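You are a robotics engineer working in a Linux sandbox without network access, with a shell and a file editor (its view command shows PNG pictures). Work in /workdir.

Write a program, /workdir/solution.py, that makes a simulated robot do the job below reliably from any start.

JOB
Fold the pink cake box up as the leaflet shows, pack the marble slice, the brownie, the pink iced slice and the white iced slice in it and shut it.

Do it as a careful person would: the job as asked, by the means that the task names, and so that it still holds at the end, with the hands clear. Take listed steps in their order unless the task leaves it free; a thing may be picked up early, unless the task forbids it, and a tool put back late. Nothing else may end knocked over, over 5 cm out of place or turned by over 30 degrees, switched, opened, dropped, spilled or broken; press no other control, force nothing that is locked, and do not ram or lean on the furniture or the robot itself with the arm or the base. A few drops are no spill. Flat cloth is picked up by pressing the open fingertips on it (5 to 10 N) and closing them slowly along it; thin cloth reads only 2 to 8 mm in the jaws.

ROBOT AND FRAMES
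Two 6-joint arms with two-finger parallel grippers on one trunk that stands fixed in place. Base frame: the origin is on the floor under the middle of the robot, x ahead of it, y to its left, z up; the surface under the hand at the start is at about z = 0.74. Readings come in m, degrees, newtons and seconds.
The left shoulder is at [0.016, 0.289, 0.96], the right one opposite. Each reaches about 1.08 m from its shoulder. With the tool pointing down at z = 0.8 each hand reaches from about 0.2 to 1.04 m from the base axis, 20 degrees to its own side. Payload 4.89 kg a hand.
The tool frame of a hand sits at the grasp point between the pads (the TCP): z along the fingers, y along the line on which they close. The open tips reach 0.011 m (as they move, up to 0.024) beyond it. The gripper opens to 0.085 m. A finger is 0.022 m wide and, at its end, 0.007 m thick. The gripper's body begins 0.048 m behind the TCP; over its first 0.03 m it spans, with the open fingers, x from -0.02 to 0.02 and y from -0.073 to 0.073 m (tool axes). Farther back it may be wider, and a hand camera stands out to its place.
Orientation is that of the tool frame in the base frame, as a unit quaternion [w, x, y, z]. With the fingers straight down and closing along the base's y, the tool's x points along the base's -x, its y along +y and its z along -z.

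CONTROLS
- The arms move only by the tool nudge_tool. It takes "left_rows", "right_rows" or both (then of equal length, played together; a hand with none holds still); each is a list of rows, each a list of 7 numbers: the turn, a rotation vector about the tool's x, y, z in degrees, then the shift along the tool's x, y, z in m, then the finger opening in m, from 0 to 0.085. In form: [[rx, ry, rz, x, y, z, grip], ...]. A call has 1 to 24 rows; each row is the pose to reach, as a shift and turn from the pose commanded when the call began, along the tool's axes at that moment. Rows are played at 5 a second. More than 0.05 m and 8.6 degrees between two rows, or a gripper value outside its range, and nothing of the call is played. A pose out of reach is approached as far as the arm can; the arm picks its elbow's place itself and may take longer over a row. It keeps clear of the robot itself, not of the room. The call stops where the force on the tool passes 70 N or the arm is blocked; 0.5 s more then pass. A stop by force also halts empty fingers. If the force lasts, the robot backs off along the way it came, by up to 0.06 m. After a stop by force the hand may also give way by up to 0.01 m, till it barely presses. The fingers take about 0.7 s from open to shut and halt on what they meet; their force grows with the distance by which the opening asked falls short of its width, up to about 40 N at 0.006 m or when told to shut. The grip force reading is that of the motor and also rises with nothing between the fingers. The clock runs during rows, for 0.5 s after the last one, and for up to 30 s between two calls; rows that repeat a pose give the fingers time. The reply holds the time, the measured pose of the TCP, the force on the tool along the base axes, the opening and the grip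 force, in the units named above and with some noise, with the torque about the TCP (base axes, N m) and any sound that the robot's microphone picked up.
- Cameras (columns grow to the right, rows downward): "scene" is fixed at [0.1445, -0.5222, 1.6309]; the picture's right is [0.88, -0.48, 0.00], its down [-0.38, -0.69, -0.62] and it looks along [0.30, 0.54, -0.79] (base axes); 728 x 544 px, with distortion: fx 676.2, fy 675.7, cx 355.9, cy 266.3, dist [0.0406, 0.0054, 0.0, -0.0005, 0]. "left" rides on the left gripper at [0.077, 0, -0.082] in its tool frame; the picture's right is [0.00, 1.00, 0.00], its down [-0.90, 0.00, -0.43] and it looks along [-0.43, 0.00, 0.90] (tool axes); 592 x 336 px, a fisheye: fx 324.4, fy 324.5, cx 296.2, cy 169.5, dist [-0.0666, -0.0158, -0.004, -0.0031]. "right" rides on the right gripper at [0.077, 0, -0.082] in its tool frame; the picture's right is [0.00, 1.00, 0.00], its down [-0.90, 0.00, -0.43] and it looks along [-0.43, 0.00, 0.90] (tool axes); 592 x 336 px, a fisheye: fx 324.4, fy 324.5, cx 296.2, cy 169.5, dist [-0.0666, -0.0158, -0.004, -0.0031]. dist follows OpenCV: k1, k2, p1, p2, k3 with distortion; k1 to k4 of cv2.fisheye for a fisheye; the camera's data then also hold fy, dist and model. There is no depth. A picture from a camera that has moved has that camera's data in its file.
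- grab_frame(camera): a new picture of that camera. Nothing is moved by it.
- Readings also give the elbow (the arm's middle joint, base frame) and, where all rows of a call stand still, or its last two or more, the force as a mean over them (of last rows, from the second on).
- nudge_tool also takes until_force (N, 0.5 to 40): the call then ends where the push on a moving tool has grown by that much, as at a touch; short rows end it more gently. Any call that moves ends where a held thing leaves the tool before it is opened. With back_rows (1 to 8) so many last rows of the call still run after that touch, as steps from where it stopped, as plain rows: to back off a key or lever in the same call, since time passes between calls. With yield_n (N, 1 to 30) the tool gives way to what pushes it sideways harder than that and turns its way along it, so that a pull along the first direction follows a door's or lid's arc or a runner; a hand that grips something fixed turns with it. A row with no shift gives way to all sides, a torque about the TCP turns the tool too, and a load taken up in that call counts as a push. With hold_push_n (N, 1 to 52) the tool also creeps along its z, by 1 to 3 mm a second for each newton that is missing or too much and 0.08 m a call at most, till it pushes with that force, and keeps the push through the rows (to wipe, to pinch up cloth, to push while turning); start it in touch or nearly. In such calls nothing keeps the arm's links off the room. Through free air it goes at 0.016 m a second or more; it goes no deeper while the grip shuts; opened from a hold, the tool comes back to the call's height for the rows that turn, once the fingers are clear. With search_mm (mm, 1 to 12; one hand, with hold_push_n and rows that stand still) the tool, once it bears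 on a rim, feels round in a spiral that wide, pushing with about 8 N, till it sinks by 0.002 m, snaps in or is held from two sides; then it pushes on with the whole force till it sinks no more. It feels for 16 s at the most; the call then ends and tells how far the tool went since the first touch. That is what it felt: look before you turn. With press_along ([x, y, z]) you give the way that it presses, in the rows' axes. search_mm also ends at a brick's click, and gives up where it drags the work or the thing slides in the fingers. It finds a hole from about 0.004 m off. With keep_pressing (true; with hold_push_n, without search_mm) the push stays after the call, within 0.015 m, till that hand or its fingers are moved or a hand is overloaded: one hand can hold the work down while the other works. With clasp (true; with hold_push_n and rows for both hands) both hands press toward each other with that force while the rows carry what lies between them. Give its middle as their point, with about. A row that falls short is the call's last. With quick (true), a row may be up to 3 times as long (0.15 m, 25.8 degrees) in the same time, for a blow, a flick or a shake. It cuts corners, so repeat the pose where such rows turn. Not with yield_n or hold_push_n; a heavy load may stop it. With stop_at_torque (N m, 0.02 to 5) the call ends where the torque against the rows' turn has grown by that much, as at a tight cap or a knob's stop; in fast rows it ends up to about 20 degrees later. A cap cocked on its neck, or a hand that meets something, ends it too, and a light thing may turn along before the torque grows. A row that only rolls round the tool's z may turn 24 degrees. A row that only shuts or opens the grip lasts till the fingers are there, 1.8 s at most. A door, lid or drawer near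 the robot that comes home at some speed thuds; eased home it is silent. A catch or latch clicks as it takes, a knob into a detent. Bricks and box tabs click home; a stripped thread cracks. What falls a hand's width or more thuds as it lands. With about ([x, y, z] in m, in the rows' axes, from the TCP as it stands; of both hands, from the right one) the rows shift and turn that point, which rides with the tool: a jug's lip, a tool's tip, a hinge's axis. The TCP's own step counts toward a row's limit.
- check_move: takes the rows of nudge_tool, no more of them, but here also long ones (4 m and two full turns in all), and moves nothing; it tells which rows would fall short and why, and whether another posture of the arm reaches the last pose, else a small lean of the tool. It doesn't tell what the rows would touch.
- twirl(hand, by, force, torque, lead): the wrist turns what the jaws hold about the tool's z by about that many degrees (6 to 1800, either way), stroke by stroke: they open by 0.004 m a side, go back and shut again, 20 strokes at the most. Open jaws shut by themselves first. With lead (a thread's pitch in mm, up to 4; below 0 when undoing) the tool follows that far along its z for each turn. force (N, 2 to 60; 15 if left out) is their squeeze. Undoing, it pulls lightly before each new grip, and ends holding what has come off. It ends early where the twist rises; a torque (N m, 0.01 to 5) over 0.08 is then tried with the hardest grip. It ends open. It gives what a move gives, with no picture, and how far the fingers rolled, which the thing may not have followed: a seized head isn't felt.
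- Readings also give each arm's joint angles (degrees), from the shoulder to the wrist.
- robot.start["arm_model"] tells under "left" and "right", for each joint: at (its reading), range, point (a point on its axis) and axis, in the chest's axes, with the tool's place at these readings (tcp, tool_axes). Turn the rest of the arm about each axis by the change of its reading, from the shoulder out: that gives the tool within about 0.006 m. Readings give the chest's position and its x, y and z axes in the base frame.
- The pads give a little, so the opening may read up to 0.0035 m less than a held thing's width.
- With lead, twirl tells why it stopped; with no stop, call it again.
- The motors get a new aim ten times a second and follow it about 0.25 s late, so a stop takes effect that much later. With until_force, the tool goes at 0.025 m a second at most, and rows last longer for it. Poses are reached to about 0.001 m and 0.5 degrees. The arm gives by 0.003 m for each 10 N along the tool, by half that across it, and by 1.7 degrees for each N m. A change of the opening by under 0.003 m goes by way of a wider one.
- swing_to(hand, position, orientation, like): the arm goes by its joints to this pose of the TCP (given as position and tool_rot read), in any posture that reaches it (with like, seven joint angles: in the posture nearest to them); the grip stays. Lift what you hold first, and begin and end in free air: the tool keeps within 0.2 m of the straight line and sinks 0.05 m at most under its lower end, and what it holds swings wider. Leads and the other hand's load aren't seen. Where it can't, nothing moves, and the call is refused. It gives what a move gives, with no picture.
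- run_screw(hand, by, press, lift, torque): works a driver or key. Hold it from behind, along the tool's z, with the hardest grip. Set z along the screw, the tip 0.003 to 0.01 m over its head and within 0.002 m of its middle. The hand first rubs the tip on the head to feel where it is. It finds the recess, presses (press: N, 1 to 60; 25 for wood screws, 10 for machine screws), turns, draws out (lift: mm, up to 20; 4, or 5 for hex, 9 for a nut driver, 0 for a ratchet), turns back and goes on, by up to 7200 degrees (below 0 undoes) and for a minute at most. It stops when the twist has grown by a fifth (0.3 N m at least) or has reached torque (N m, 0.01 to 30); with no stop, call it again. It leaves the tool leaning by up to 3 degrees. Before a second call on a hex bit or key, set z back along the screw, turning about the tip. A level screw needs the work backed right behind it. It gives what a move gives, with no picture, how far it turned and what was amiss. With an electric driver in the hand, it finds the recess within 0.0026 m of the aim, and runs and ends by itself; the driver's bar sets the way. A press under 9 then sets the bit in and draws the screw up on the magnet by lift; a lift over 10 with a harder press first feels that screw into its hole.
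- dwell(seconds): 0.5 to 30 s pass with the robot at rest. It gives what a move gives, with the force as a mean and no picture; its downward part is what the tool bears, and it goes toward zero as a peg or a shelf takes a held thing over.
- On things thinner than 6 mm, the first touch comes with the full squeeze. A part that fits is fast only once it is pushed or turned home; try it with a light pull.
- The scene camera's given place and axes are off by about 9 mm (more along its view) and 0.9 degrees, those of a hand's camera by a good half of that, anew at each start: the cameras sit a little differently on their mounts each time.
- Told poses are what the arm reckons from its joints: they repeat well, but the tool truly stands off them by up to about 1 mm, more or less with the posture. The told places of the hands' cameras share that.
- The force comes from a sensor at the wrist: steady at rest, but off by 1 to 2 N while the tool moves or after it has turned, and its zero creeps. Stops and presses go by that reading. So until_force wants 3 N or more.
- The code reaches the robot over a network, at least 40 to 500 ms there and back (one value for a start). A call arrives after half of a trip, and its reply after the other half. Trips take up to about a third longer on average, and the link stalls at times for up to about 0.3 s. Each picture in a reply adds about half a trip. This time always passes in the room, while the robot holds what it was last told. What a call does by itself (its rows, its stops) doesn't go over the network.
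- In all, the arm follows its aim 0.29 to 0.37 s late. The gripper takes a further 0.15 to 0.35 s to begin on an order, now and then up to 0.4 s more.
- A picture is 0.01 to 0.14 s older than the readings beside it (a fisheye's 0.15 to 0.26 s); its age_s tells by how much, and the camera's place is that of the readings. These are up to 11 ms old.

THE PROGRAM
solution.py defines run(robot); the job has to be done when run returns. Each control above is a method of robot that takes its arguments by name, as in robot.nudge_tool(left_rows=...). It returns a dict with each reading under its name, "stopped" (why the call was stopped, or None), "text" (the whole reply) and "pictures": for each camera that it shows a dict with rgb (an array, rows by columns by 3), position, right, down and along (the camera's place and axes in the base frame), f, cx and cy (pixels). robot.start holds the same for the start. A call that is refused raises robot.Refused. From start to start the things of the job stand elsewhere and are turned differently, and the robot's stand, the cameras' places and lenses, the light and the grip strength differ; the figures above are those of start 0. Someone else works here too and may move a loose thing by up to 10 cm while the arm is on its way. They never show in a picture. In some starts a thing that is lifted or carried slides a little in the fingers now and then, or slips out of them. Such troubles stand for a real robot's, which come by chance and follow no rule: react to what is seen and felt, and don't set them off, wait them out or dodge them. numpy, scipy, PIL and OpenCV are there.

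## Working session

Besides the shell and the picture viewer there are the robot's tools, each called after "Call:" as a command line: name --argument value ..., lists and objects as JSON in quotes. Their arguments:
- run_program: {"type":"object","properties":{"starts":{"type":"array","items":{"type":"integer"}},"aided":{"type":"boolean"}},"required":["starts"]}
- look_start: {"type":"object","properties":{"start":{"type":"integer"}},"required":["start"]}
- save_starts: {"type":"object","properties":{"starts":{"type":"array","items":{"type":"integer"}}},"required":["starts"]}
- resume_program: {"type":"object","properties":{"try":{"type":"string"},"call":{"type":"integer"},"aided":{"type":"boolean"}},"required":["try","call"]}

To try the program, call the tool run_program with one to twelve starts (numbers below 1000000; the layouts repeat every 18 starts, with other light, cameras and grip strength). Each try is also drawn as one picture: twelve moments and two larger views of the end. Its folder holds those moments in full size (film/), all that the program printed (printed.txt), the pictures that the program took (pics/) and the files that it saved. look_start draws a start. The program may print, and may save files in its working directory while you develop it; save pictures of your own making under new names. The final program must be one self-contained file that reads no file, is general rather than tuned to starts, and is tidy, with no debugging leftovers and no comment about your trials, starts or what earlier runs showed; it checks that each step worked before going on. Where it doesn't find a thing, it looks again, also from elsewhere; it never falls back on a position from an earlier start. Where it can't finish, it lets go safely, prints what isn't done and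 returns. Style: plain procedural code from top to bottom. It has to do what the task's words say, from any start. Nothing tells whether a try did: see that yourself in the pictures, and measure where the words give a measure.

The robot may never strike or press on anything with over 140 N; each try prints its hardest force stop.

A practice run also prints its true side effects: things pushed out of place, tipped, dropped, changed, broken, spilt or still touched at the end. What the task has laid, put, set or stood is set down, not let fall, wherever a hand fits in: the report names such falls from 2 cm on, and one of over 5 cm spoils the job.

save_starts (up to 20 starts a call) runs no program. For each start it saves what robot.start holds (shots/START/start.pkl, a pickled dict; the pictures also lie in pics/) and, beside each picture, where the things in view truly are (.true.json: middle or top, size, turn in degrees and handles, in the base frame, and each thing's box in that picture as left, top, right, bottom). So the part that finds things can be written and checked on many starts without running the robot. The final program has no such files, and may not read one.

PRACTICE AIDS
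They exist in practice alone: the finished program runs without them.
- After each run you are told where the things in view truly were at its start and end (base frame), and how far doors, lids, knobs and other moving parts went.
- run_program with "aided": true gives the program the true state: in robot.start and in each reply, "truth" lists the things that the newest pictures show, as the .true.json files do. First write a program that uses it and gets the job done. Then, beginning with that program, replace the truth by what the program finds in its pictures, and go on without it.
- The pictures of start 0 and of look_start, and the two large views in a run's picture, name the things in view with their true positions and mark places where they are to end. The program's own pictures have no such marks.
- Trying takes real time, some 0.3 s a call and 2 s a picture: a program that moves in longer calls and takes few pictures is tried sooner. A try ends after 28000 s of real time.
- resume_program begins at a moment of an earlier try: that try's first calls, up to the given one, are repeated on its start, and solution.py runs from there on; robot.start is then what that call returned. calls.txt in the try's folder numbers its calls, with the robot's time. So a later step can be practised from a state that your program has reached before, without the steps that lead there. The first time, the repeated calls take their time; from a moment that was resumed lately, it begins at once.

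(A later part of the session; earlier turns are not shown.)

```bash
cd /workdir/dev; cat b.sh; ./b.sh; wc -l ../solution.py; python3 -c "import ast;ast.parse(open('/workdir/solution.py').read())"; ls old | tail -3; grep -n "truth\|open(\|pickle\|imwrite\|log(" ../solution.py | head
```

```text
./mk.sh motion.py vision.py vision2.py look.py fold.py pack.py main.py "$@"
1269 ../solution.py
v79
vision.py
vision2.py
314:    view["pink"] = np.log(smooth + 4) @ PINKNESS
454:    light = np.log(cv2.GaussianBlur(view["rgb"].astype(np.float32), (0, 0), 1) + 4)
519:    light = np.log(from_above(view, view["rgb"].astype(np.float32), (first, y - 0.12), (0.3, 0.24), TABLE, step) + 4)
```

```bash
cd /workdir/dev; mkdir -p old/v80; cp motion.py vision.py vision2.py look.py fold.py pack.py main.py old/v80/; cp ../solution.py old/v80/solution.py; sed -n 1,330p ../solution.py
```

```text
import re
from contextlib import suppress

import cv2
import numpy as np
from scipy.optimize import least_squares
from scipy.spatial.transform import Rotation

HANDS = ("left", "right")
SIDE = {"left": 1.0, "right": -1.0}
OTHER = {"left": "right", "right": "left"}
UP = np.array([0.0, 0.0, 1.0])
DOWN = np.diag([-1.0, 1.0, -1.0])
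TABLE = 0.74
CARD = 0.0015
HOLD_FORCE = 30.0
GIVE = np.array([0.00015, 0.00015, 0.0003])
TIP_HALF_WIDTH = 0.011
PAD = 0.0065
OPEN = 0.085
NEAR = 0.42

# The blank, in the box's frame.
HALF_DEPTH, HALF_WIDTH, WALL = 0.0645, 0.096, 0.0522
EAR_HINGE, EAR = 0.0625, {"front": 0.0602, "back": 0.0563}
WALL_TOP, INNER_WALL = 0.0045, 0.0522
LID, LID_HALF_WIDTH, WING, FLAP = 0.1223, 0.0925, 0.0445, 0.0448
LID_HINGE = HALF_DEPTH + WALL
FLAP_HINGE = LID_HINGE + LID
FRONT = ("front wall", "wall top", "inner wall")
END = {"front": -1.0, "back": 1.0}
PINKNESS, PINK = np.float32([1, -1.7, 0.7]), 0.17

# For each panel: the angle at which it comes to rest once folded, and the least and the most that will do.
ANGLES = {"side": (84, 80, 100), "front ear": (81, 68, 180), "back ear": (88, 78, 180), "front wall": (90, 82, 98),
          "wing": (94, 89, 112), "flap": (67, 52, 90),
          "back wall": (38, 30, 100)}

SLICES = ("marble slice", "brownie", "pink iced slice", "white iced slice")
SLICE_LENGTH, SLICE_WIDTH, SLICE_HEIGHT, CRUMB_HEIGHT = 0.06, 0.034, 0.023, 0.02
TRAY_FLOOR, TRAY_HALF_LENGTH, TRAY_HALF_WIDTH = TABLE + 0.004, 0.105, 0.095
GRIP_HEIGHT, SQUEEZE, OVER_TRAY, OVER_WALL = 0.008, 0.003, 0.045, 0.072
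TIPPING_LEAN, TIPPING_TURN = 63, 110

# Ways to grip a slice: the turn from its length, the shift from its middle and the opening.
GRIPS = ((0, 0, 0.08), (0, 0, 0.07), (90, 0, 0.05), (0, 0.012, 0.07), (0, -0.012, 0.07), (90, 0.016, 0.05), (90, -0.016, 0.05))

state = {}


class Trouble(Exception):
    """A step did not work."""


class Blocked(Trouble):
    """A hand met something in its way, or did not reach."""


def sin(degrees):
    return np.sin(np.radians(degrees))


def cos(degrees):
    return np.cos(np.radians(degrees))


def turn(axis, degrees):
    axis = np.asarray(axis, float)
    return cv2.Rodrigues(axis / np.linalg.norm(axis) * np.radians(degrees))[0]


def measured(hand):
    reply = state["reply"]
    w, x, y, z = reply[hand + "_tool_rot"]
    return np.array(reply[hand + "_position"], float), Rotation.from_quat([x, y, z, w]).as_matrix()


def measured_width(hand):
    return state["reply"][hand + "_gripper_width"]


def begin(robot):
    state.clear()
    state.update(robot=robot, reply=robot.start, aim={}, heard="", packing=False, hang=GRIP_HEIGHT, fixed=set(), alarms=[])
    state.update(box=np.zeros(3), bend=dict.fromkeys(PANELS, 0.0), mount={hand: np.zeros(6) for hand in HANDS})
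    for hand in HANDS:
        state["aim"][hand] = measured(hand) + (float(np.clip(measured_width(hand), 0, OPEN)),)


def between(a, b, step=0.045, angle=8.4):
    """Poses from a to b, each at most one row apart."""
    spin = Rotation.from_matrix(a[1].T @ b[1]).as_rotvec()
    count = max(1, int(np.ceil(max(np.linalg.norm(b[0] - a[0]) / step, np.degrees(np.linalg.norm(spin)) / angle) - 1e-6)))
    return [(a[0] + (b[0] - a[0]) * k / count, a[1] @ Rotation.from_rotvec(spin * k / count).as_matrix(), b[2])
            for k in range(1, count + 1)]


def rows_from(start, poses):
    return [[float(x) for x in (*np.degrees(Rotation.from_matrix(start[1].T @ rot).as_rotvec()),
                                *(start[1].T @ (place - start[0])), grip)] for place, rot, grip in poses]


def unloaded(hand, pose):
    """The pose asked of a hand that has crept on until it pushes."""
    _, rot, grip = pose
    return measured(hand)[0] - rot @ (GIVE * (rot.T @ np.array(state["reply"][hand + "_ft_force"]))), rot, grip


def move(step=0.045, until_force=None, push=None, **ways):
    """Takes one hand or both through their poses. With until_force, tells whether they got to the end without a touch."""
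    paths = {}
    for hand, poses in ways.items():
        paths[hand] = []
        for a, b in zip([state["aim"][hand]] + poses, poses):
            paths[hand] += between(a, b, step)
    count = max(len(path) for path in paths.values())
    options = {name: value for name, value in (("until_force", until_force), ("hold_push_n", push)) if value}
    for first in range(0, count, 24):
        parts = {hand: (path + [path[-1]] * (count - len(path)))[first:first + 24] for hand, path in paths.items()}
        reply = state["robot"].nudge_tool(**{hand + "_rows": rows_from(state["aim"][hand], part)
                                             for hand, part in parts.items()}, **options)
        state["reply"] = reply
        state["heard"] += reply["text"]
        short = {hand: np.linalg.norm(measured(hand)[0] - part[-1][0]) for hand, part in parts.items()}
        stopped = reply["stopped"] or (not push and max(short.values()) > 0.02 and "a pose is out of reach")
        for hand, part in parts.items():
            (place, rot), last = measured(hand), part[-1]
            free = np.linalg.norm(reply[hand + "_ft_force"]) < 4.5
            settled = len(part) > 2 and np.allclose(last[0], part[-3][0])
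            if stopped:
                state["aim"][hand] = (place, last[1] if until_force else rot, last[2])
            elif push:
                state["aim"][hand] = unloaded(hand, last)
            else:
                state["aim"][hand] = (place, *last[1:]) if free and (settled or short[hand] > 0.002) else last
        if stopped:
            if until_force:
                return False
            if "left the tool" not in stopped:
                raise Blocked(stopped)
            row = first + int(re.search(r"row (\d+)", stopped)[1])
            return move(step, None, push, **{hand: path[min(row, len(path)) - 1:] for hand, path in paths.items()})
    return True


def go(hand, *poses, **options):
    return move(**{hand: list(poses)}, **options)


def wait(seconds):
    state["reply"] = state["robot"].dwell(seconds=seconds)
    state["heard"] += state["reply"]["text"]


def shifted(pose, shift):
    return pose[0] + shift, pose[1], pose[2]


def tip_reach(grip):
    """How far the fingertips stand beyond the TCP at this opening."""
    return np.sqrt(0.05715 ** 2 - (grip / 2 - 0.0055) ** 2) - 0.0329


def box_axes():
    return turn(UP, state["box"][2])


def in_room(point):
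    """From the box's frame (u to the lid, v to the left, z up from the table) to the base frame."""
    return np.array([*state["box"][:2], TABLE]) + box_axes() @ np.asarray(point, float)


def in_box(point):
    return box_axes().T @ (point - in_room((0, 0, 0)))


def tool(hand, tip, yaw=None, lean=(0, 0), grip=0.0):
    """Pose with the fingertips' middle at tip (box frame). At yaw 0 the camera stands toward the box's front; without a
    yaw, toward the hand's own side. lean: degrees by which the wrist is off the vertical toward u and v."""
    rot = turn(UP, -90 * SIDE[hand] if yaw is None else yaw) @ DOWN
    if np.hypot(*lean) > 0:
        rot = turn((-lean[1], lean[0], 0), np.hypot(*lean)) @ rot
    rot = box_axes() @ rot
    return in_room(tip) - rot[:, 2] * tip_reach(grip), rot, grip


def room_pose(hand, x, y, height, yaw=None, grip=OPEN):
    """Like tool, with the fingers straight down, but in the base frame."""
    yaw = -90 * SIDE[hand] if yaw is None else yaw
    return tool(hand, in_box(np.array([x, y, TABLE + height])), yaw - state["box"][2], grip=grip)


def gripping(pose, grip):
    return pose[0], pose[1], grip


def backed(pose, distance):
    return shifted(pose, -pose[1][:, 2] * distance)


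def tip_height(pose):
    return pose[0][2] + pose[1][2, 2] * tip_reach(pose[2]) - TABLE


def raised(pose, height):
    """The pose straight above, with the fingertips at least so high over the table."""
    return shifted(pose, UP * max(0.0, height - tip_height(pose)))


def way_over(hand, pose, height=0.09):
    """Up, across and down to the pose."""
    return [raised(state["aim"][hand], height), raised(pose, height), pose]


def pressing_pose(hand, spot, yaw=None, lean=(0, 0), gap=0.0):
    """Pose in which the lowest corner of the shut fingertips is gap above the flat card."""
    rot = tool(hand, (0, 0, 0), yaw, lean)[1]
    corner = TIP_HALF_WIDTH * abs(rot[2, 0]) + PAD * abs(rot[2, 1])
    return tool(hand, (*spot, CARD + corner + gap), yaw, lean)


def press(hand, way, force, keep=False):
    """Pushes along way (box frame) until the force is there. Tells whether it came."""
    way, options = box_axes() @ way, {"keep_pressing": True} if keep else {}
    for _ in range(3):
        _, rot, grip = state["aim"][hand]
        reply = state["robot"].nudge_tool(**{hand + "_rows": [[0.0] * 6 + [grip]] * 7}, hold_push_n=force,
                                          press_along=[float(x) for x in rot.T @ way], **options)
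        state["reply"] = reply
        state["heard"] += reply["text"]
        state["aim"][hand] = unloaded(hand, state["aim"][hand])
        if -way @ reply[hand + "_ft_force"] > 0.72 * force:
            return True
    return False


def press_down(hand, force=HOLD_FORCE):
    """Pins the card to the table with a hand that is just above it, and keeps it so."""
    press(hand, -UP, force, keep=True)




def panel(parent, hinge, out, corners):
    """A panel of the flat blank: what it hangs on, a point and the axis of its crease, and points along its outline."""
    corners = np.array([(*corner, 0.0) for corner in corners + corners[:1]])
    outline, along = [], []
    for a, b in zip(corners, corners[1:]):
        count = int(np.linalg.norm(b - a) / 0.005) + 1
        outline += [a + (b - a) * k / count for k in range(count)]
        along += [k > 0 for k in range(count)]
    return dict(parent=parent, hinge=np.array([*hinge, 0.0]), axis=np.cross([*out, 0.0], UP), outline=np.array(outline),
                along=np.array(along))


def strip(parent, near, far, half_width, far_half_width=None):
    far_half_width = far_half_width or half_width
    return panel(parent, (near, 0), (np.sign(far - near), 0),
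                 [(near, half_width), (far, far_half_width), (far, -far_half_width), (near, -half_width)])


def blank():
    top = -HALF_DEPTH - WALL
    inner = [(top - WALL_TOP, 0.0935), (-0.1732, 0.0912), (-0.1732, 0.071), (-0.1753, 0.068), (-0.1753, 0.037), (-0.1732, 0.034)]
    panels = {"base": strip(None, -HALF_DEPTH, HALF_DEPTH, HALF_WIDTH),
              "front wall": strip("base", -HALF_DEPTH, top, HALF_WIDTH),
              "wall top": strip("front wall", top, top - WALL_TOP, LID_HALF_WIDTH),
              "inner wall": panel("wall top", (top - WALL_TOP, 0), (-1, 0), inner + [(u, -v) for u, v in inner[::-1]]),
              "back wall": strip("base", HALF_DEPTH, LID_HINGE, HALF_WIDTH),
              "lid": strip("back wall", LID_HINGE, FLAP_HINGE, LID_HALF_WIDTH),
              "flap": strip("lid", FLAP_HINGE, FLAP_HINGE + FLAP, 0.088, 0.0765)}
    side = [(-EAR_HINGE, HALF_WIDTH), (-EAR_HINGE, HALF_WIDTH + WALL), (EAR_HINGE, HALF_WIDTH + WALL), (EAR_HINGE, HALF_WIDTH)]
    wing = [(0.1225, LID_HALF_WIDTH), (0.124, 0.1015), (0.128, 0.108), (0.1345, 0.1152), (0.141, 0.1207), (0.1535, 0.1287),
            (0.1725, 0.1377), (0.2165, 0.1377), (0.2335, LID_HALF_WIDTH)]
    for hand, s in SIDE.items():
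        panels[hand + " side"] = panel("base", (0, s * HALF_WIDTH), (0, s), [(u, s * v) for u, v in side])
        panels[hand + " wing"] = panel("lid", (0, s * LID_HALF_WIDTH), (0, s), [(u, s * v) for u, v in wing])
        for name, end in END.items():
            tip = EAR_HINGE + EAR[name]
            ear = [(EAR_HINGE, 0.098), (tip, 0.098), (tip, 0.137), (tip - 0.0205, 0.1469), (EAR_HINGE, 0.1469)]
            panels[f"{hand} {name} ear"] = panel(hand + " side", (end * EAR_HINGE, 0), (end, 0), [(end * u, s * v) for u, v in ear])
    return panels


PANELS = blank()
SPLITS = np.cumsum([len(part["outline"]) for part in PANELS.values()])[:-1]
ALONG = np.concatenate([part["along"] for part in PANELS.values()])
CREASED = np.concatenate([np.any([np.abs(np.cross(part["outline"] - other["hinge"], other["axis"])[:, 2]) < 1e-6
                                  for other in PANELS.values() if other is part or other["parent"] == name], axis=0)
                          for name, part in PANELS.items()])


def panel_frames(box, bend):
    """For each panel, the turn and shift that take it from the flat blank to where it stands in the base frame."""
    frames = {None: (turn(UP, box[2]), np.array([box[0], box[1], TABLE + CARD / 2]))}
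    for name, part in PANELS.items():
        (rot, shift), fold = frames[part["parent"]], turn(part["axis"], bend[name])
        frames[name] = rot @ fold, shift + rot @ (part["hinge"] - fold @ part["hinge"])
    return frames


def outlines(box, bend):
    """The panels' outlines in the base frame, on both faces of the card."""
    frames, points = panel_frames(box, bend), []
    for name, part in PANELS.items():
        rot, shift = frames[name]
        points.append(part["outline"] @ rot.T + shift + np.multiply.outer([[-CARD / 2], [CARD / 2]], rot[:, 2]))
    return np.concatenate(points, axis=1)


def view_of(hand, picture):
    view = dict(picture, hand=hand, sway=np.zeros(6), axes=np.array([picture["right"], picture["down"], picture["along"]]))
    smooth = cv2.GaussianBlur(picture["rgb"].astype(np.float32), (0, 0), 0.8)
    view["pink"] = np.log(smooth + 4) @ PINKNESS
    view["light"] = smooth[..., 1] / np.percentile(smooth[..., 1], 85)
    view["vote"] = np.where(view["pink"] > PINK, 1.0 * (view["light"] > 0.15), -1.0 * (view["light"] > 0.45)).astype(np.float32)
    return view


def project(view, points):
    """Pixels of points (base frame) in a hand camera's fisheye picture."""
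    mount = state["mount"][view["hand"]] + view["sway"]
    seen = (points - view["position"]) @ (cv2.Rodrigues(mount[3:])[0] @ view["axes"]).T + mount[:3]
    off = np.hypot(seen[..., 0], seen[..., 1]) + 1e-9
    angle = np.arctan2(off, seen[..., 2])
    near = np.minimum(angle, 1.2)
    radius = near * np.polyval([*view["dist"][::-1], 1], near ** 2) + angle - near
    return seen[..., :2] * (radius / off)[..., None] * (view["f"], view["fy"]) + (view["cx"], view["cy"])
```

Call:
run_program --starts '[53,54,55,56,57,58]'

```text
start 53: the program ran to its end; ended at 568 s after 320 calls; force stops 0; side effects: none; picture: runs/082_start53/film.png
truly, at the start (base frame, m): pink cake box middle [0.43, 0.182, 0.741], turned -115.0 degrees; marble slice middle [0.379, -0.184, 0.755], turned -33.0 degrees; pink cake box inside top [0.431, 0.181, 0.742], turned -115.0 degrees; brownie middle [0.449, -0.23, 0.755], turned -33.0 degrees; pink iced slice middle [0.504, -0.147, 0.755], turned -33.0 degrees; white iced slice middle [0.433, -0.101, 0.755], turned -33.0 degrees; pink cake box back wall middle [0.512, 0.143, 0.741], turned to -0.0 degrees (shut 90.0, open 0.0); pink cake box lid middle [0.591, 0.106, 0.741], turned to 0.0 degrees (shut 90.0, open 0.0); pink cake box left back ear middle [0.563, 0.254, 0.741], turned to 0.0 degrees (shut 90.0, open 0.0); pink cake box left lid wing middle [0.641, 0.206, 0.741], turned to 0.0 degrees (shut 90.0, open 0.0); pink cake box left side middle [0.481, 0.292, 0.741], turned to -0.0 degrees (shut 90.0, open 0.0); pink cake box right back ear middle [0.459, 0.033, 0.741], turned to 0.0 degrees (shut 90.0, open 0.0); pink cake box lid flap middle [0.666, 0.071, 0.741], turned to -0.0 degrees (shut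 90.0, open 0.0); pink cake box right lid wing middle [0.546, 0.003, 0.741], turned to 0.0 degrees (shut 90.0, open 0.0); cake finger tray middle [0.441, -0.165, 0.745], turned -33.0 degrees; pink cake box right side middle [0.378, 0.071, 0.741], turned to -0.0 degrees (shut 90.0, open 0.0)
truly, at the end (base frame, m): pink cake box right lid wing middle [0.422, 0.075, 0.773], turned to 93.1 degrees (shut 90.0, open 0.0); pink cake box left lid wing middle [0.423, 0.258, 0.773], turned to 93.1 degrees (shut 90.0, open 0.0); pink cake box lid middle [0.426, 0.166, 0.792], turned to 93.0 degrees (shut 90.0, open 0.0); pink cake box right side middle [0.42, 0.07, 0.767], turned to 89.5 degrees (shut 90.0, open 0.0); pink cake box left side middle [0.421, 0.263, 0.767], turned to 89.5 degrees (shut 90.0, open 0.0); pink cake box back wall middle [0.486, 0.166, 0.767], turned to 87.7 degrees (shut 90.0, open 0.0); pink cake box wall top middle [0.358, 0.167, 0.793], turned to 85.3 degrees (shut 90.0, open 0.0); pink cake box lid flap middle [0.364, 0.167, 0.769], turned to 86.9 degrees (shut 90.0, open 0.0); pink cake box inner wall middle [0.36, 0.167, 0.768], turned to 93.9 degrees (shut 90.0, open 0.0); pink cake box front wall middle [0.355, 0.167, 0.767], turned to 89.5 degrees (shut 90.0, open 0.0); cake finger tray middle [0.441, -0.165, 0.745], turned -33.0 degrees
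truly, parts that move: pink cake box back wall turns from 90 (shut) to 0 (open) degrees: -0 at the start, -2.3 to 87.7 on the way, 87.7 at the end; pink cake box lid turns from 90 (shut) to 0 (open) degrees: 0 at the start, -1 to 93.4 on the way, 93 at the end; pink cake box left back ear turns from 90 (shut) to 0 (open) degrees: 0 at the start, -9.9 to 156.5 on the way, 89.5 at the end; pink cake box left lid wing turns from 90 (shut) to 0 (open) degrees: 0 at the start, -0.1 to 160 on the way, 93.1 at the end; pink cake box left side turns from 90 (shut) to 0 (open) degrees: -0 at the start, -0 to 142.6 on the way, 89.5 at the end; pink cake box right back ear turns from 90 (shut) to 0 (open) degrees: 0 at the start, -9.2 to 156.3 on the way, 89.5 at the end; pink cake box lid flap turns from 90 (shut) to 0 (open) degrees: -0 at the start, -0.2 to 125.2 on the way, 86.9 at the end; pink cake box right lid wing turns from 90 (shut) to 0 (open) degrees: 0 at the start, 0 to 160.3 on the way, 93.1 at the end

start 54: the program ran to its end; ended at 713 s after 312 calls; force stops 0; side effects: none; picture: runs/082_start54/film.png
truly, at the start (base frame, m): pink cake box middle [0.409, 0.124, 0.741], turned -104.0 degrees; marble slice middle [0.393, -0.274, 0.755], turned -45.0 degrees; pink cake box inside top [0.41, 0.124, 0.742], turned -104.0 degrees; brownie middle [0.453, -0.333, 0.755], turned -45.0 degrees; pink iced slice middle [0.523, -0.262, 0.755], turned -45.0 degrees; white iced slice middle [0.463, -0.203, 0.755], turned -45.0 degrees; pink cake box lid middle [0.581, 0.08, 0.741], turned to -0.0 degrees (shut 90.0, open 0.0); pink cake box back wall middle [0.497, 0.102, 0.741], turned to -0.0 degrees (shut 90.0, open 0.0); pink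 cake box right lid wing middle [0.556, -0.029, 0.741], turned to 0.0 degrees (shut 90.0, open 0.0); pink cake box lid flap middle [0.662, 0.059, 0.741], turned to -0.0 degrees (shut 90.0, open 0.0); pink cake box right back ear middle [0.466, -0.016, 0.741], turned to 0.0 degrees (shut 90.0, open 0.0); pink cake box left lid wing middle [0.612, 0.188, 0.741], turned to 0.0 degrees (shut 90.0, open 0.0); pink cake box left back ear middle [0.527, 0.22, 0.741], turned to 0.0 degrees (shut 90.0, open 0.0); cake finger tray middle [0.458, -0.268, 0.745], turned -45.0 degrees; pink cake box right side middle [0.379, 0.006, 0.741], turned to 0.0 degrees (shut 90.0, open 0.0); pink cake box left side middle [0.44, 0.243, 0.741], turned to -0.0 degrees (shut 90.0, open 0.0)
truly, at the end (base frame, m): pink cake box right lid wing middle [0.42, 0.048, 0.773], turned to 94.9 degrees (shut 90.0, open 0.0); pink cake box left lid wing middle [0.422, 0.23, 0.773], turned to 93.7 degrees (shut 90.0, open 0.0); pink cake box lid middle [0.424, 0.138, 0.793], turned to 92.2 degrees (shut 90.0, open 0.0); pink cake box right side middle [0.418, 0.042, 0.767], turned to 89.4 degrees (shut 90.0, open 0.0); pink cake box left side middle [0.42, 0.235, 0.767], turned to 89.4 degrees (shut 90.0, open 0.0); pink cake box back wall middle [0.484, 0.138, 0.767], turned to 87.7 degrees (shut 90.0, open 0.0); pink cake box wall top middle [0.356, 0.139, 0.793], turned to 84.5 degrees (shut 90.0, open 0.0); pink cake box lid flap middle [0.362, 0.139, 0.771], turned to 87.6 degrees (shut 90.0, open 0.0); pink cake box inner wall middle [0.359, 0.139, 0.768], turned to 94.7 degrees (shut 90.0, open 0.0); pink cake box front wall middle [0.354, 0.139, 0.767], turned to 89.5 degrees (shut 90.0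, open 0.0); cake finger tray middle [0.458, -0.268, 0.745], turned -45.0 degrees
truly, parts that move: pink cake box lid turns from 90 (shut) to 0 (open) degrees: -0 at the start, -0.9 to 92.4 on the way, 92.2 at the end; pink cake box back wall turns from 90 (shut) to 0 (open) degrees: -0 at the start, -2.4 to 87.7 on the way, 87.7 at the end; pink cake box right lid wing turns from 90 (shut) to 0 (open) degrees: 0 at the start, 0 to 161.6 on the way, 94.9 at the end; pink cake box lid flap turns from 90 (shut) to 0 (open) degrees: -0 at the start, -0.2 to 125.9 on the way, 87.6 at the end; pink cake box right back ear turns from 90 (shut) to 0 (open) degrees: 0 at the start, -8.9 to 156.4 on the way, 89.5 at the end; pink cake box left lid wing turns from 90 (shut) to 0 (open) degrees: 0 at the start, -0.1 to 159.8 on the way, 93.7 at the end; pink cake box left back ear turns from 90 (shut) to 0 (open) degrees: 0 at the start, -9.4 to 158 on the way, 89.5 at the end; pink cake box right side turns from 90 (shut) to 0 (open) degrees: 0 at the start, 0 to 142 on the way, 89.4 at the end

start 55: the program ran to its end; ended at 548 s after 305 calls; force stops 0; side effects: none; picture: runs/082_start55/film.png
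truly, at the start (base frame, m): pink cake box middle [0.379, 0.143, 0.741], turned -96.0 degrees; marble slice middle [0.378, -0.107, 0.755], turned -161.0 degrees; pink cake box inside top [0.381, 0.143, 0.742], turned -96.0 degrees; brownie middle [0.299, -0.134, 0.755], turned -161.0 degrees; pink iced slice middle [0.331, -0.229, 0.755], turned -161.0 degrees; white iced slice middle [0.411, -0.202, 0.755], turned -161.0 degrees; pink cake box lid middle [0.556, 0.125, 0.741], turned to 0.0 degrees (shut 90.0, open 0.0); pink cake box back wall middle [0.47, 0.134, 0.741], turned to -0.0 degrees (shut 90.0, open 0.0); pink cake box left lid wing middle [0.571, 0.236, 0.741], turned to 0.0 degrees (shut 90.0, open 0.0); pink cake box left back ear middle [0.482, 0.255, 0.741], turned to 0.0 degrees (shut 90.0, open 0.0); pink cake box lid flap middle [0.639, 0.116, 0.741], turned to -0.0 degrees (shut 90.0, open 0.0); pink cake box right lid wing middle [0.548, 0.013, 0.741], turned to 0.0 degrees (shut 90.0, open 0.0); pink cake box right back ear middle [0.456, 0.013, 0.741], turned to 0.0 degrees (shut 90.0, open 0.0); pink cake box left side middle [0.392, 0.265, 0.741], turned to -0.0 degrees (shut 90.0, open 0.0); cake finger tray middle [0.355, -0.168, 0.745], turned -161.0 degrees; pink cake box right side middle [0.367, 0.022, 0.741], turned to -0.0 degrees (shut 90.0, open 0.0)
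truly, at the end (base frame, m): pink cake box right lid wing middle [0.432, 0.073, 0.774], turned to 93.6 degrees (shut 90.0, open 0.0); pink cake box left lid wing middle [0.439, 0.256, 0.774], turned to 92.6 degrees (shut 90.0, open 0.0); pink cake box lid middle [0.439, 0.164, 0.794], turned to 91.6 degrees (shut 90.0, open 0.0); pink cake box right side middle [0.43, 0.068, 0.767], turned to 89.4 degrees (shut 90.0, open 0.0); pink cake box left side middle [0.437, 0.26, 0.767], turned to 89.4 degrees (shut 90.0, open 0.0); pink cake box back wall middle [0.499, 0.162, 0.767], turned to 87.7 degrees (shut 90.0, open 0.0); pink cake box wall top middle [0.371, 0.166, 0.793], turned to 87.3 degrees (shut 90.0, open 0.0); pink cake box left front ear middle [0.373, 0.233, 0.767], turned to 89.6 degrees (shut 90.0, open 0.0); pink cake box lid flap middle [0.377, 0.166, 0.772], turned to 88.1 degrees (shut 90.0, open 0.0); pink cake box inner wall middle [0.374, 0.166, 0.768], turned to 91.9 degrees (shut 90.0, open 0.0); pink cake box front wall middle [0.368, 0.167, 0.767], turned to 89.5 degrees (shut 90.0, open 0.0); cake finger tray middle [0.355, -0.168, 0.745], turned -161.0 degrees; box leaflet middle [0.864, 0.229, 0.873], turned -86.0 degrees
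truly, parts that move: pink cake box lid turns from 90 (shut) to 0 (open) degrees: 0 at the start, -1.5 to 92.1 on the way, 91.6 at the end; pink cake box back wall turns from 90 (shut) to 0 (open) degrees: -0 at the start, -2.4 to 87.7 on the way, 87.7 at the end; pink cake box left lid wing turns from 90 (shut) to 0 (open) degrees: 0 at the start, -0.1 to 159.2 on the way, 92.6 at the end; pink cake box left back ear turns from 90 (shut) to 0 (open) degrees: 0 at the start, -9.5 to 156.1 on the way, 89.5 at the end; pink cake box lid flap turns from 90 (shut) to 0 (open) degrees: -0 at the start, -0.1 to 126.4 on the way, 88.1 at the end; pink cake box right lid wing turns from 90 (shut) to 0 (open) degrees: 0 at the start, 0 to 160.6 on the way, 93.6 at the end; pink cake box right back ear turns from 90 (shut) to 0 (open) degrees: 0 at the start, -6.7 to 156.8 on the way, 89.5 at the end; pink cake box left side turns from 90 (shut) to 0 (open) degrees: -0 at the start, -0 to 142.3 on the way, 89.4 at the end

start 56: the program ran to its end; ended at 675 s after 341 calls; force stops 3, the hardest at 70 N; side effects: none; picture: runs/082_start56/film.png
truly, at the start (base frame, m): pink cake box middle [0.513, 0.166, 0.741], turned -90.0 degrees; marble slice middle [0.541, -0.116, 0.755], turned -173.0 degrees; pink cake box inside top [0.514, 0.166, 0.742], turned -90.0 degrees; brownie middle [0.458, -0.126, 0.755], turned -173.0 degrees; pink iced slice middle [0.469, -0.225, 0.755], turned -173.0 degrees; white iced slice middle [0.553, -0.215, 0.755], turned -173.0 degrees; pink cake box lid middle [0.691, 0.165, 0.741], turned to 0.0 degrees (shut 90.0, open 0.0); pink cake box back wall middle [0.604, 0.165, 0.741], turned to -0.0 degrees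 (shut 90.0, open 0.0); pink cake box left lid wing middle [0.695, 0.277, 0.741], turned to 0.0 degrees (shut 90.0, open 0.0); pink cake box left back ear middle [0.604, 0.287, 0.741], turned to 0.0 degrees (shut 90.0, open 0.0); pink cake box lid flap middle [0.774, 0.164, 0.741], turned to -0.0 degrees (shut 90.0, open 0.0); pink cake box right lid wing middle [0.693, 0.053, 0.741], turned to 0.0 degrees (shut 90.0, open 0.0); pink cake box left side middle [0.514, 0.288, 0.741], turned to -0.0 degrees (shut 90.0, open 0.0); pink cake box right back ear middle [0.602, 0.044, 0.741], turned to 0.0 degrees (shut 90.0, open 0.0); pink cake box right side middle [0.512, 0.044, 0.741], turned to -0.0 degrees (shut 90.0, open 0.0); box leaflet middle [0.959, 0.209, 0.873], turned -93.0 degrees
truly, at the end (base frame, m): pink cake box middle [0.417, 0.129, 0.741], turned -89.0 degrees; marble slice middle [0.418, 0.194, 0.753], turned -90.0 degrees; pink cake box inside top [0.418, 0.129, 0.742], turned -89.0 degrees; brownie middle [0.422, 0.152, 0.753], turned -89.0 degrees; pink iced slice middle [0.423, 0.108, 0.753], turned -89.0 degrees; white iced slice middle [0.424, 0.066, 0.753], turned -89.0 degrees; pink cake box left side middle [0.416, 0.226, 0.767], turned to 89.1 degrees (shut 90.0, open 0.0); pink cake box left back ear middle [0.487, 0.2, 0.767], turned to 71.7 degrees (shut 90.0, open 0.0); pink cake box right side middle [0.418, 0.034, 0.767], turned to 90.7 degrees (shut 90.0, open 0.0); pink cake box right back ear middle [0.482, 0.062, 0.766], turned to 87.0 degrees (shut 90.0, open 0.0); pink cake box wall top middle [0.355, 0.129, 0.793], turned to 84.0 degrees (shut 90.0, open 0.0); pink cake box left front ear middle [0.354, 0.196, 0.767], turned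 to 89.6 degrees (shut 90.0, open 0.0); pink cake box left lid wing middle [0.597, 0.223, 0.763], turned to 93.8 degrees (shut 90.0, open 0.0); pink cake box inner wall middle [0.358, 0.129, 0.768], turned to 95.2 degrees (shut 90.0, open 0.0); pink cake box right lid wing middle [0.599, 0.041, 0.763], turned to 94.3 degrees (shut 90.0, open 0.0); pink cake box front wall middle [0.352, 0.129, 0.767], turned to 89.5 degrees (shut 90.0, open 0.0)
truly, parts that move: pink cake box lid turns from 90 (shut) to 0 (open) degrees: 0 at the start, -4.2 to 11.2 on the way, -3.1 at the end; pink cake box back wall turns from 90 (shut) to 0 (open) degrees: -0 at the start, -2.3 to 40.4 on the way, 2.6 at the end; pink cake box left lid wing turns from 90 (shut) to 0 (open) degrees: 0 at the start, 0 to 160 on the way, 93.8 at the end; pink cake box left back ear turns from 90 (shut) to 0 (open) degrees: 0 at the start, -10.3 to 156.7 on the way, 71.7 at the end; pink cake box lid flap turns from 90 (shut) to 0 (open) degrees: -0 at the start, -0.1 to 125.2 on the way, 19.2 at the end; pink cake box right lid wing turns from 90 (shut) to 0 (open) degrees: 0 at the start, 0 to 160.5 on the way, 94.3 at the end; pink cake box left side turns from 90 (shut) to 0 (open) degrees: -0 at the start, -0 to 142.8 on the way, 89.1 at the end; pink cake box right back ear turns from 90 (shut) to 0 (open) degrees: 0 at the start, -9.9 to 157.6 on the way, 87 at the end
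Stopped: the lid did not stay shut. Not done: shut the box.

start 57: the program ran to its end; ended at 612 s after 330 calls; force stops 0; side effects: none; picture: runs/082_start57/film.png
truly, at the start (base frame, m): pink cake box middle [0.478, 0.265, 0.741], turned -61.0 degrees; marble slice middle [0.571, -0.137, 0.755], turned 162.0 degrees; pink cake box inside top [0.479, 0.266, 0.742], turned -61.0 degrees; brownie middle [0.492, -0.111, 0.755], turned 162.0 degrees; pink iced slice middle [0.46, -0.206, 0.755], turned 162.0 degrees; white iced slice middle [0.54, -0.232, 0.755], turned 162.0 degrees; pink cake box back wall middle [0.557, 0.309, 0.741], turned to -0.0 degrees (shut 90.0, open 0.0); pink cake box right back ear middle [0.615, 0.202, 0.741], turned to 0.0 degrees (shut 90.0, open 0.0); pink cake box lid middle [0.634, 0.351, 0.741], turned to 0.0 degrees (shut 90.0, open 0.0); pink cake box right lid wing middle [0.69, 0.254, 0.741], turned to 0.0 degrees (shut 90.0, open 0.0); pink cake box right side middle [0.536, 0.158, 0.741], turned to -0.0 degrees (shut 90.0, open 0.0); pink cake box left back ear middle [0.498, 0.415, 0.741], turned to 0.0 degrees (shut 90.0, open 0.0); pink cake box lid flap middle [0.706, 0.391, 0.741], turned to -0.0 degrees (shut 90.0, open 0.0); pink cake box left lid wing middle [0.583, 0.451, 0.741], turned to 0.0 degrees (shut 90.0, open 0.0); pink cake box front wall middle [0.398, 0.222, 0.741], turned to -0.0 degrees (shut 90.0, open 0.0); pink cake box left side middle [0.419, 0.373, 0.741], turned to -0.0 degrees (shut 90.0, open 0.0)
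truly, at the end (base frame, m): pink cake box right lid wing middle [0.42, 0.066, 0.774], turned to 95.1 degrees (shut 90.0, open 0.0); pink cake box left lid wing middle [0.42, 0.248, 0.774], turned to 93.8 degrees (shut 90.0, open 0.0); pink cake box lid middle [0.423, 0.157, 0.793], turned to 92.0 degrees (shut 90.0, open 0.0); pink cake box right side middle [0.418, 0.061, 0.767], turned to 89.9 degrees (shut 90.0, open 0.0); pink cake box left side middle [0.418, 0.253, 0.767], turned to 89.4 degrees (shut 90.0, open 0.0); pink cake box back wall middle [0.483, 0.157, 0.767], turned to 87.7 degrees (shut 90.0, open 0.0); pink cake box wall top middle [0.355, 0.157, 0.793], turned to 84.5 degrees (shut 90.0, open 0.0); pink cake box left front ear middle [0.355, 0.224, 0.767], turned to 89.6 degrees (shut 90.0, open 0.0); pink cake box lid flap middle [0.361, 0.157, 0.771], turned to 87.8 degrees (shut 90.0, open 0.0); pink cake box inner wall middle [0.358, 0.157, 0.768], turned to 94.7 degrees (shut 90.0, open 0.0); pink cake box front wall middle [0.353, 0.157, 0.767], turned to 89.5 degrees (shut 90.0, open 0.0); cake finger tray middle [0.516, -0.171, 0.745], turned 162.0 degrees
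truly, parts that move: pink cake box back wall turns from 90 (shut) to 0 (open) degrees: -0 at the start, -2.4 to 87.7 on the way, 87.7 at the end; pink cake box right back ear turns from 90 (shut) to 0 (open) degrees: 0 at the start, -9.4 to 156.1 on the way, 89.5 at the end; pink cake box lid turns from 90 (shut) to 0 (open) degrees: 0 at the start, -0.9 to 92.7 on the way, 92 at the end; pink cake box right lid wing turns from 90 (shut) to 0 (open) degrees: 0 at the start, 0 to 163.1 on the way, 95.1 at the end; pink cake box right side turns from 90 (shut) to 0 (open) degrees: -0 at the start, -0 to 142.3 on the way, 89.9 at the end; pink cake box left back ear turns from 90 (shut) to 0 (open) degrees: 0 at the start, -8.2 to 156.4 on the way, 89.5 at the end; pink cake box lid flap turns from 90 (shut) to 0 (open) degrees: -0 at the start, -0.1 to 126.7 on the way, 87.8 at the end; pink cake box left lid wing turns from 90 (shut) to 0 (open) degrees: 0 at the start, 0 to 161.1 on the way, 93.8 at the end

start 58: the program ran to its end; ended at 593 s after 321 calls; force stops 0; side effects: none; picture: runs/082_start58/film.png
truly, at the start (base frame, m): pink cake box middle [0.373, 0.196, 0.741], turned -64.0 degrees; marble slice middle [0.384, -0.076, 0.755], turned -91.0 degrees; pink cake box inside top [0.374, 0.196, 0.742], turned -64.0 degrees; brownie middle [0.383, -0.16, 0.755], turned -91.0 degrees; pink iced slice middle [0.483, -0.162, 0.755], turned -91.0 degrees; white iced slice middle [0.484, -0.078, 0.755], turned -91.0 degrees; pink cake box lid middle [0.533, 0.273, 0.741], turned to 0.0 degrees (shut 90.0, open 0.0); pink cake box right lid wing middle [0.585, 0.174, 0.741], turned to 0.0 degrees (shut 90.0, open 0.0);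 pink cake box lid flap middle [0.607, 0.31, 0.741], turned to -0.0 degrees (shut 90.0, open 0.0); cake finger tray middle [0.433, -0.119, 0.745], turned -91.0 degrees; pink cake box back wall middle [0.454, 0.235, 0.741], turned to -0.0 degrees (shut 90.0, open 0.0); pink cake box right back ear middle [0.507, 0.125, 0.741], turned to 0.0 degrees (shut 90.0, open 0.0); pink cake box left lid wing middle [0.487, 0.376, 0.741], turned to 0.0 degrees (shut 90.0, open 0.0); box leaflet middle [0.851, 0.223, 0.873], turned -90.0 degrees; pink cake box left back ear middle [0.4, 0.344, 0.741], turned to 0.0 degrees (shut 90.0, open 0.0); pink cake box right side middle [0.426, 0.086, 0.741], turned to -0.0 degrees (shut 90.0, open 0.0)
truly, at the end (base frame, m): pink cake box right lid wing middle [0.425, 0.071, 0.772], turned to 94.0 degrees (shut 90.0, open 0.0); pink cake box left lid wing middle [0.424, 0.253, 0.772], turned to 94.9 degrees (shut 90.0, open 0.0); pink cake box lid middle [0.427, 0.162, 0.792], turned to 93.2 degrees (shut 90.0, open 0.0); pink cake box right side middle [0.422, 0.066, 0.767], turned to 89.5 degrees (shut 90.0, open 0.0); pink cake box left side middle [0.421, 0.259, 0.767], turned to 89.5 degrees (shut 90.0, open 0.0); pink cake box back wall middle [0.487, 0.163, 0.767], turned to 87.8 degrees (shut 90.0, open 0.0); pink cake box wall top middle [0.359, 0.162, 0.793], turned to 86.0 degrees (shut 90.0, open 0.0); pink cake box left front ear middle [0.359, 0.229, 0.767], turned to 89.6 degrees (shut 90.0, open 0.0); pink cake box lid flap middle [0.365, 0.162, 0.769], turned to 86.7 degrees (shut 90.0, open 0.0); pink cake box inner wall middle [0.362, 0.162, 0.768], turned to 93.2 degrees (shut 90.0, open 0.0); pink cake box front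 wall middle [0.357, 0.162, 0.767], turned to 89.5 degrees (shut 90.0, open 0.0); cake finger tray middle [0.433, -0.119, 0.745], turned -91.0 degrees; box leaflet middle [0.851, 0.223, 0.873], turned -90.0 degrees
truly, parts that move: pink cake box lid turns from 90 (shut) to 0 (open) degrees: 0 at the start, -0.7 to 93.8 on the way, 93.2 at the end; pink cake box right lid wing turns from 90 (shut) to 0 (open) degrees: 0 at the start, 0 to 161.6 on the way, 94 at the end; pink cake box lid flap turns from 90 (shut) to 0 (open) degrees: -0 at the start, -0.1 to 123.8 on the way, 86.7 at the end; pink cake box back wall turns from 90 (shut) to 0 (open) degrees: -0 at the start, -2.2 to 87.8 on the way, 87.8 at the end; pink cake box right back ear turns from 90 (shut) to 0 (open) degrees: 0 at the start, -8.3 to 156.7 on the way, 89.5 at the end; pink cake box left lid wing turns from 90 (shut) to 0 (open) degrees: 0 at the start, 0 to 162.6 on the way, 94.9 at the end; pink cake box left back ear turns from 90 (shut) to 0 (open) degrees: 0 at the start, -9.2 to 155.8 on the way, 89.5 at the end; pink cake box right side turns from 90 (shut) to 0 (open) degrees: -0 at the start, -0 to 141.8 on the way, 89.5 at the end
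```

```bash
cd /workdir; ls runs/082_start56 runs/082_start56/pics | tail -40; tail -70 runs/082_start56/calls.txt | cut -c1-260
```

```text
309_left.json
309_left.png
316_right.json
316_right.png
320_right.json
320_right.png
326_left.json
326_left.png
329_left.json
329_left.png
336_right.json
336_right.png
339_left.json
339_left.png
340_right.json
340_right.png
342_left.json
342_left.png
346_left.json
346_left.png
354_left.json
354_left.png
355_right.json
355_right.png
357_left.json
357_left.png
360_left.json
360_left.png
369_left.json
369_left.png
370_right.json
370_right.png
372_left.json
372_left.png
375_left.json
375_left.png
384_left.json
384_left.png
385_right.json
385_right.png
272 546.9 s grab_frame
273 548.2 s nudge_tool
274 552.1 s nudge_tool
275 553.3 s dwell
276 553.6 s grab_frame
277 555.6 s nudge_tool
278 559.1 s nudge_tool
279 561.5 s nudge_tool
280 563.2 s nudge_tool
281 563.4 s grab_frame
282 566.9 s nudge_tool
283 568.6 s nudge_tool
284 568.8 s grab_frame
285 571.6 s nudge_tool
286 575.2 s nudge_tool
287 577.1 s nudge_tool
288 579.0 s nudge_tool
289 581.2 s nudge_tool
290 582.4 s dwell
291 582.6 s grab_frame
292 584.9 s nudge_tool
293 586.1 s dwell
294 586.3 s grab_frame
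295 586.6 s grab_frame
296 590.6 s nudge_tool
297 590.8 s grab_frame
298 592.3 s nudge_tool
299 594.6 s nudge_tool
300 594.9 s grab_frame
301 599.7 s nudge_tool
302 602.2 s nudge_tool
303 603.5 s nudge_tool
304 606.7 s nudge_tool
305 608.1 s nudge_tool
306 611.6 s nudge_tool
307 612.8 s dwell
308 613.0 s grab_frame
309 613.4 s grab_frame
310 618.2 s nudge_tool
311 618.4 s grab_frame
312 620.0 s nudge_tool
313 622.3 s nudge_tool
314 622.5 s grab_frame
315 627.4 s nudge_tool
316 629.9 s nudge_tool
317 631.1 s nudge_tool
318 634.3 s nudge_tool
319 635.8 s nudge_tool
320 639.3 s nudge_tool
321 640.5 s dwell
322 640.7 s grab_frame
323 641.0 s grab_frame
324 645.6 s nudge_tool
325 645.8 s grab_frame
326 647.4 s nudge_tool
327 649.6 s nudge_tool
328 649.9 s grab_frame
329 654.6 s nudge_tool
330 657.0 s nudge_tool
331 658.3 s nudge_tool
332 661.4 s nudge_tool
333 662.9 s nudge_tool
334 666.4 s nudge_tool
335 667.6 s dwell
336 667.9 s grab_frame
337 668.2 s grab_frame
338 671.1 s nudge_tool
339 672.2 s nudge_tool
340 674.1 s nudge_tool
341 675.2 s nudge_tool
```

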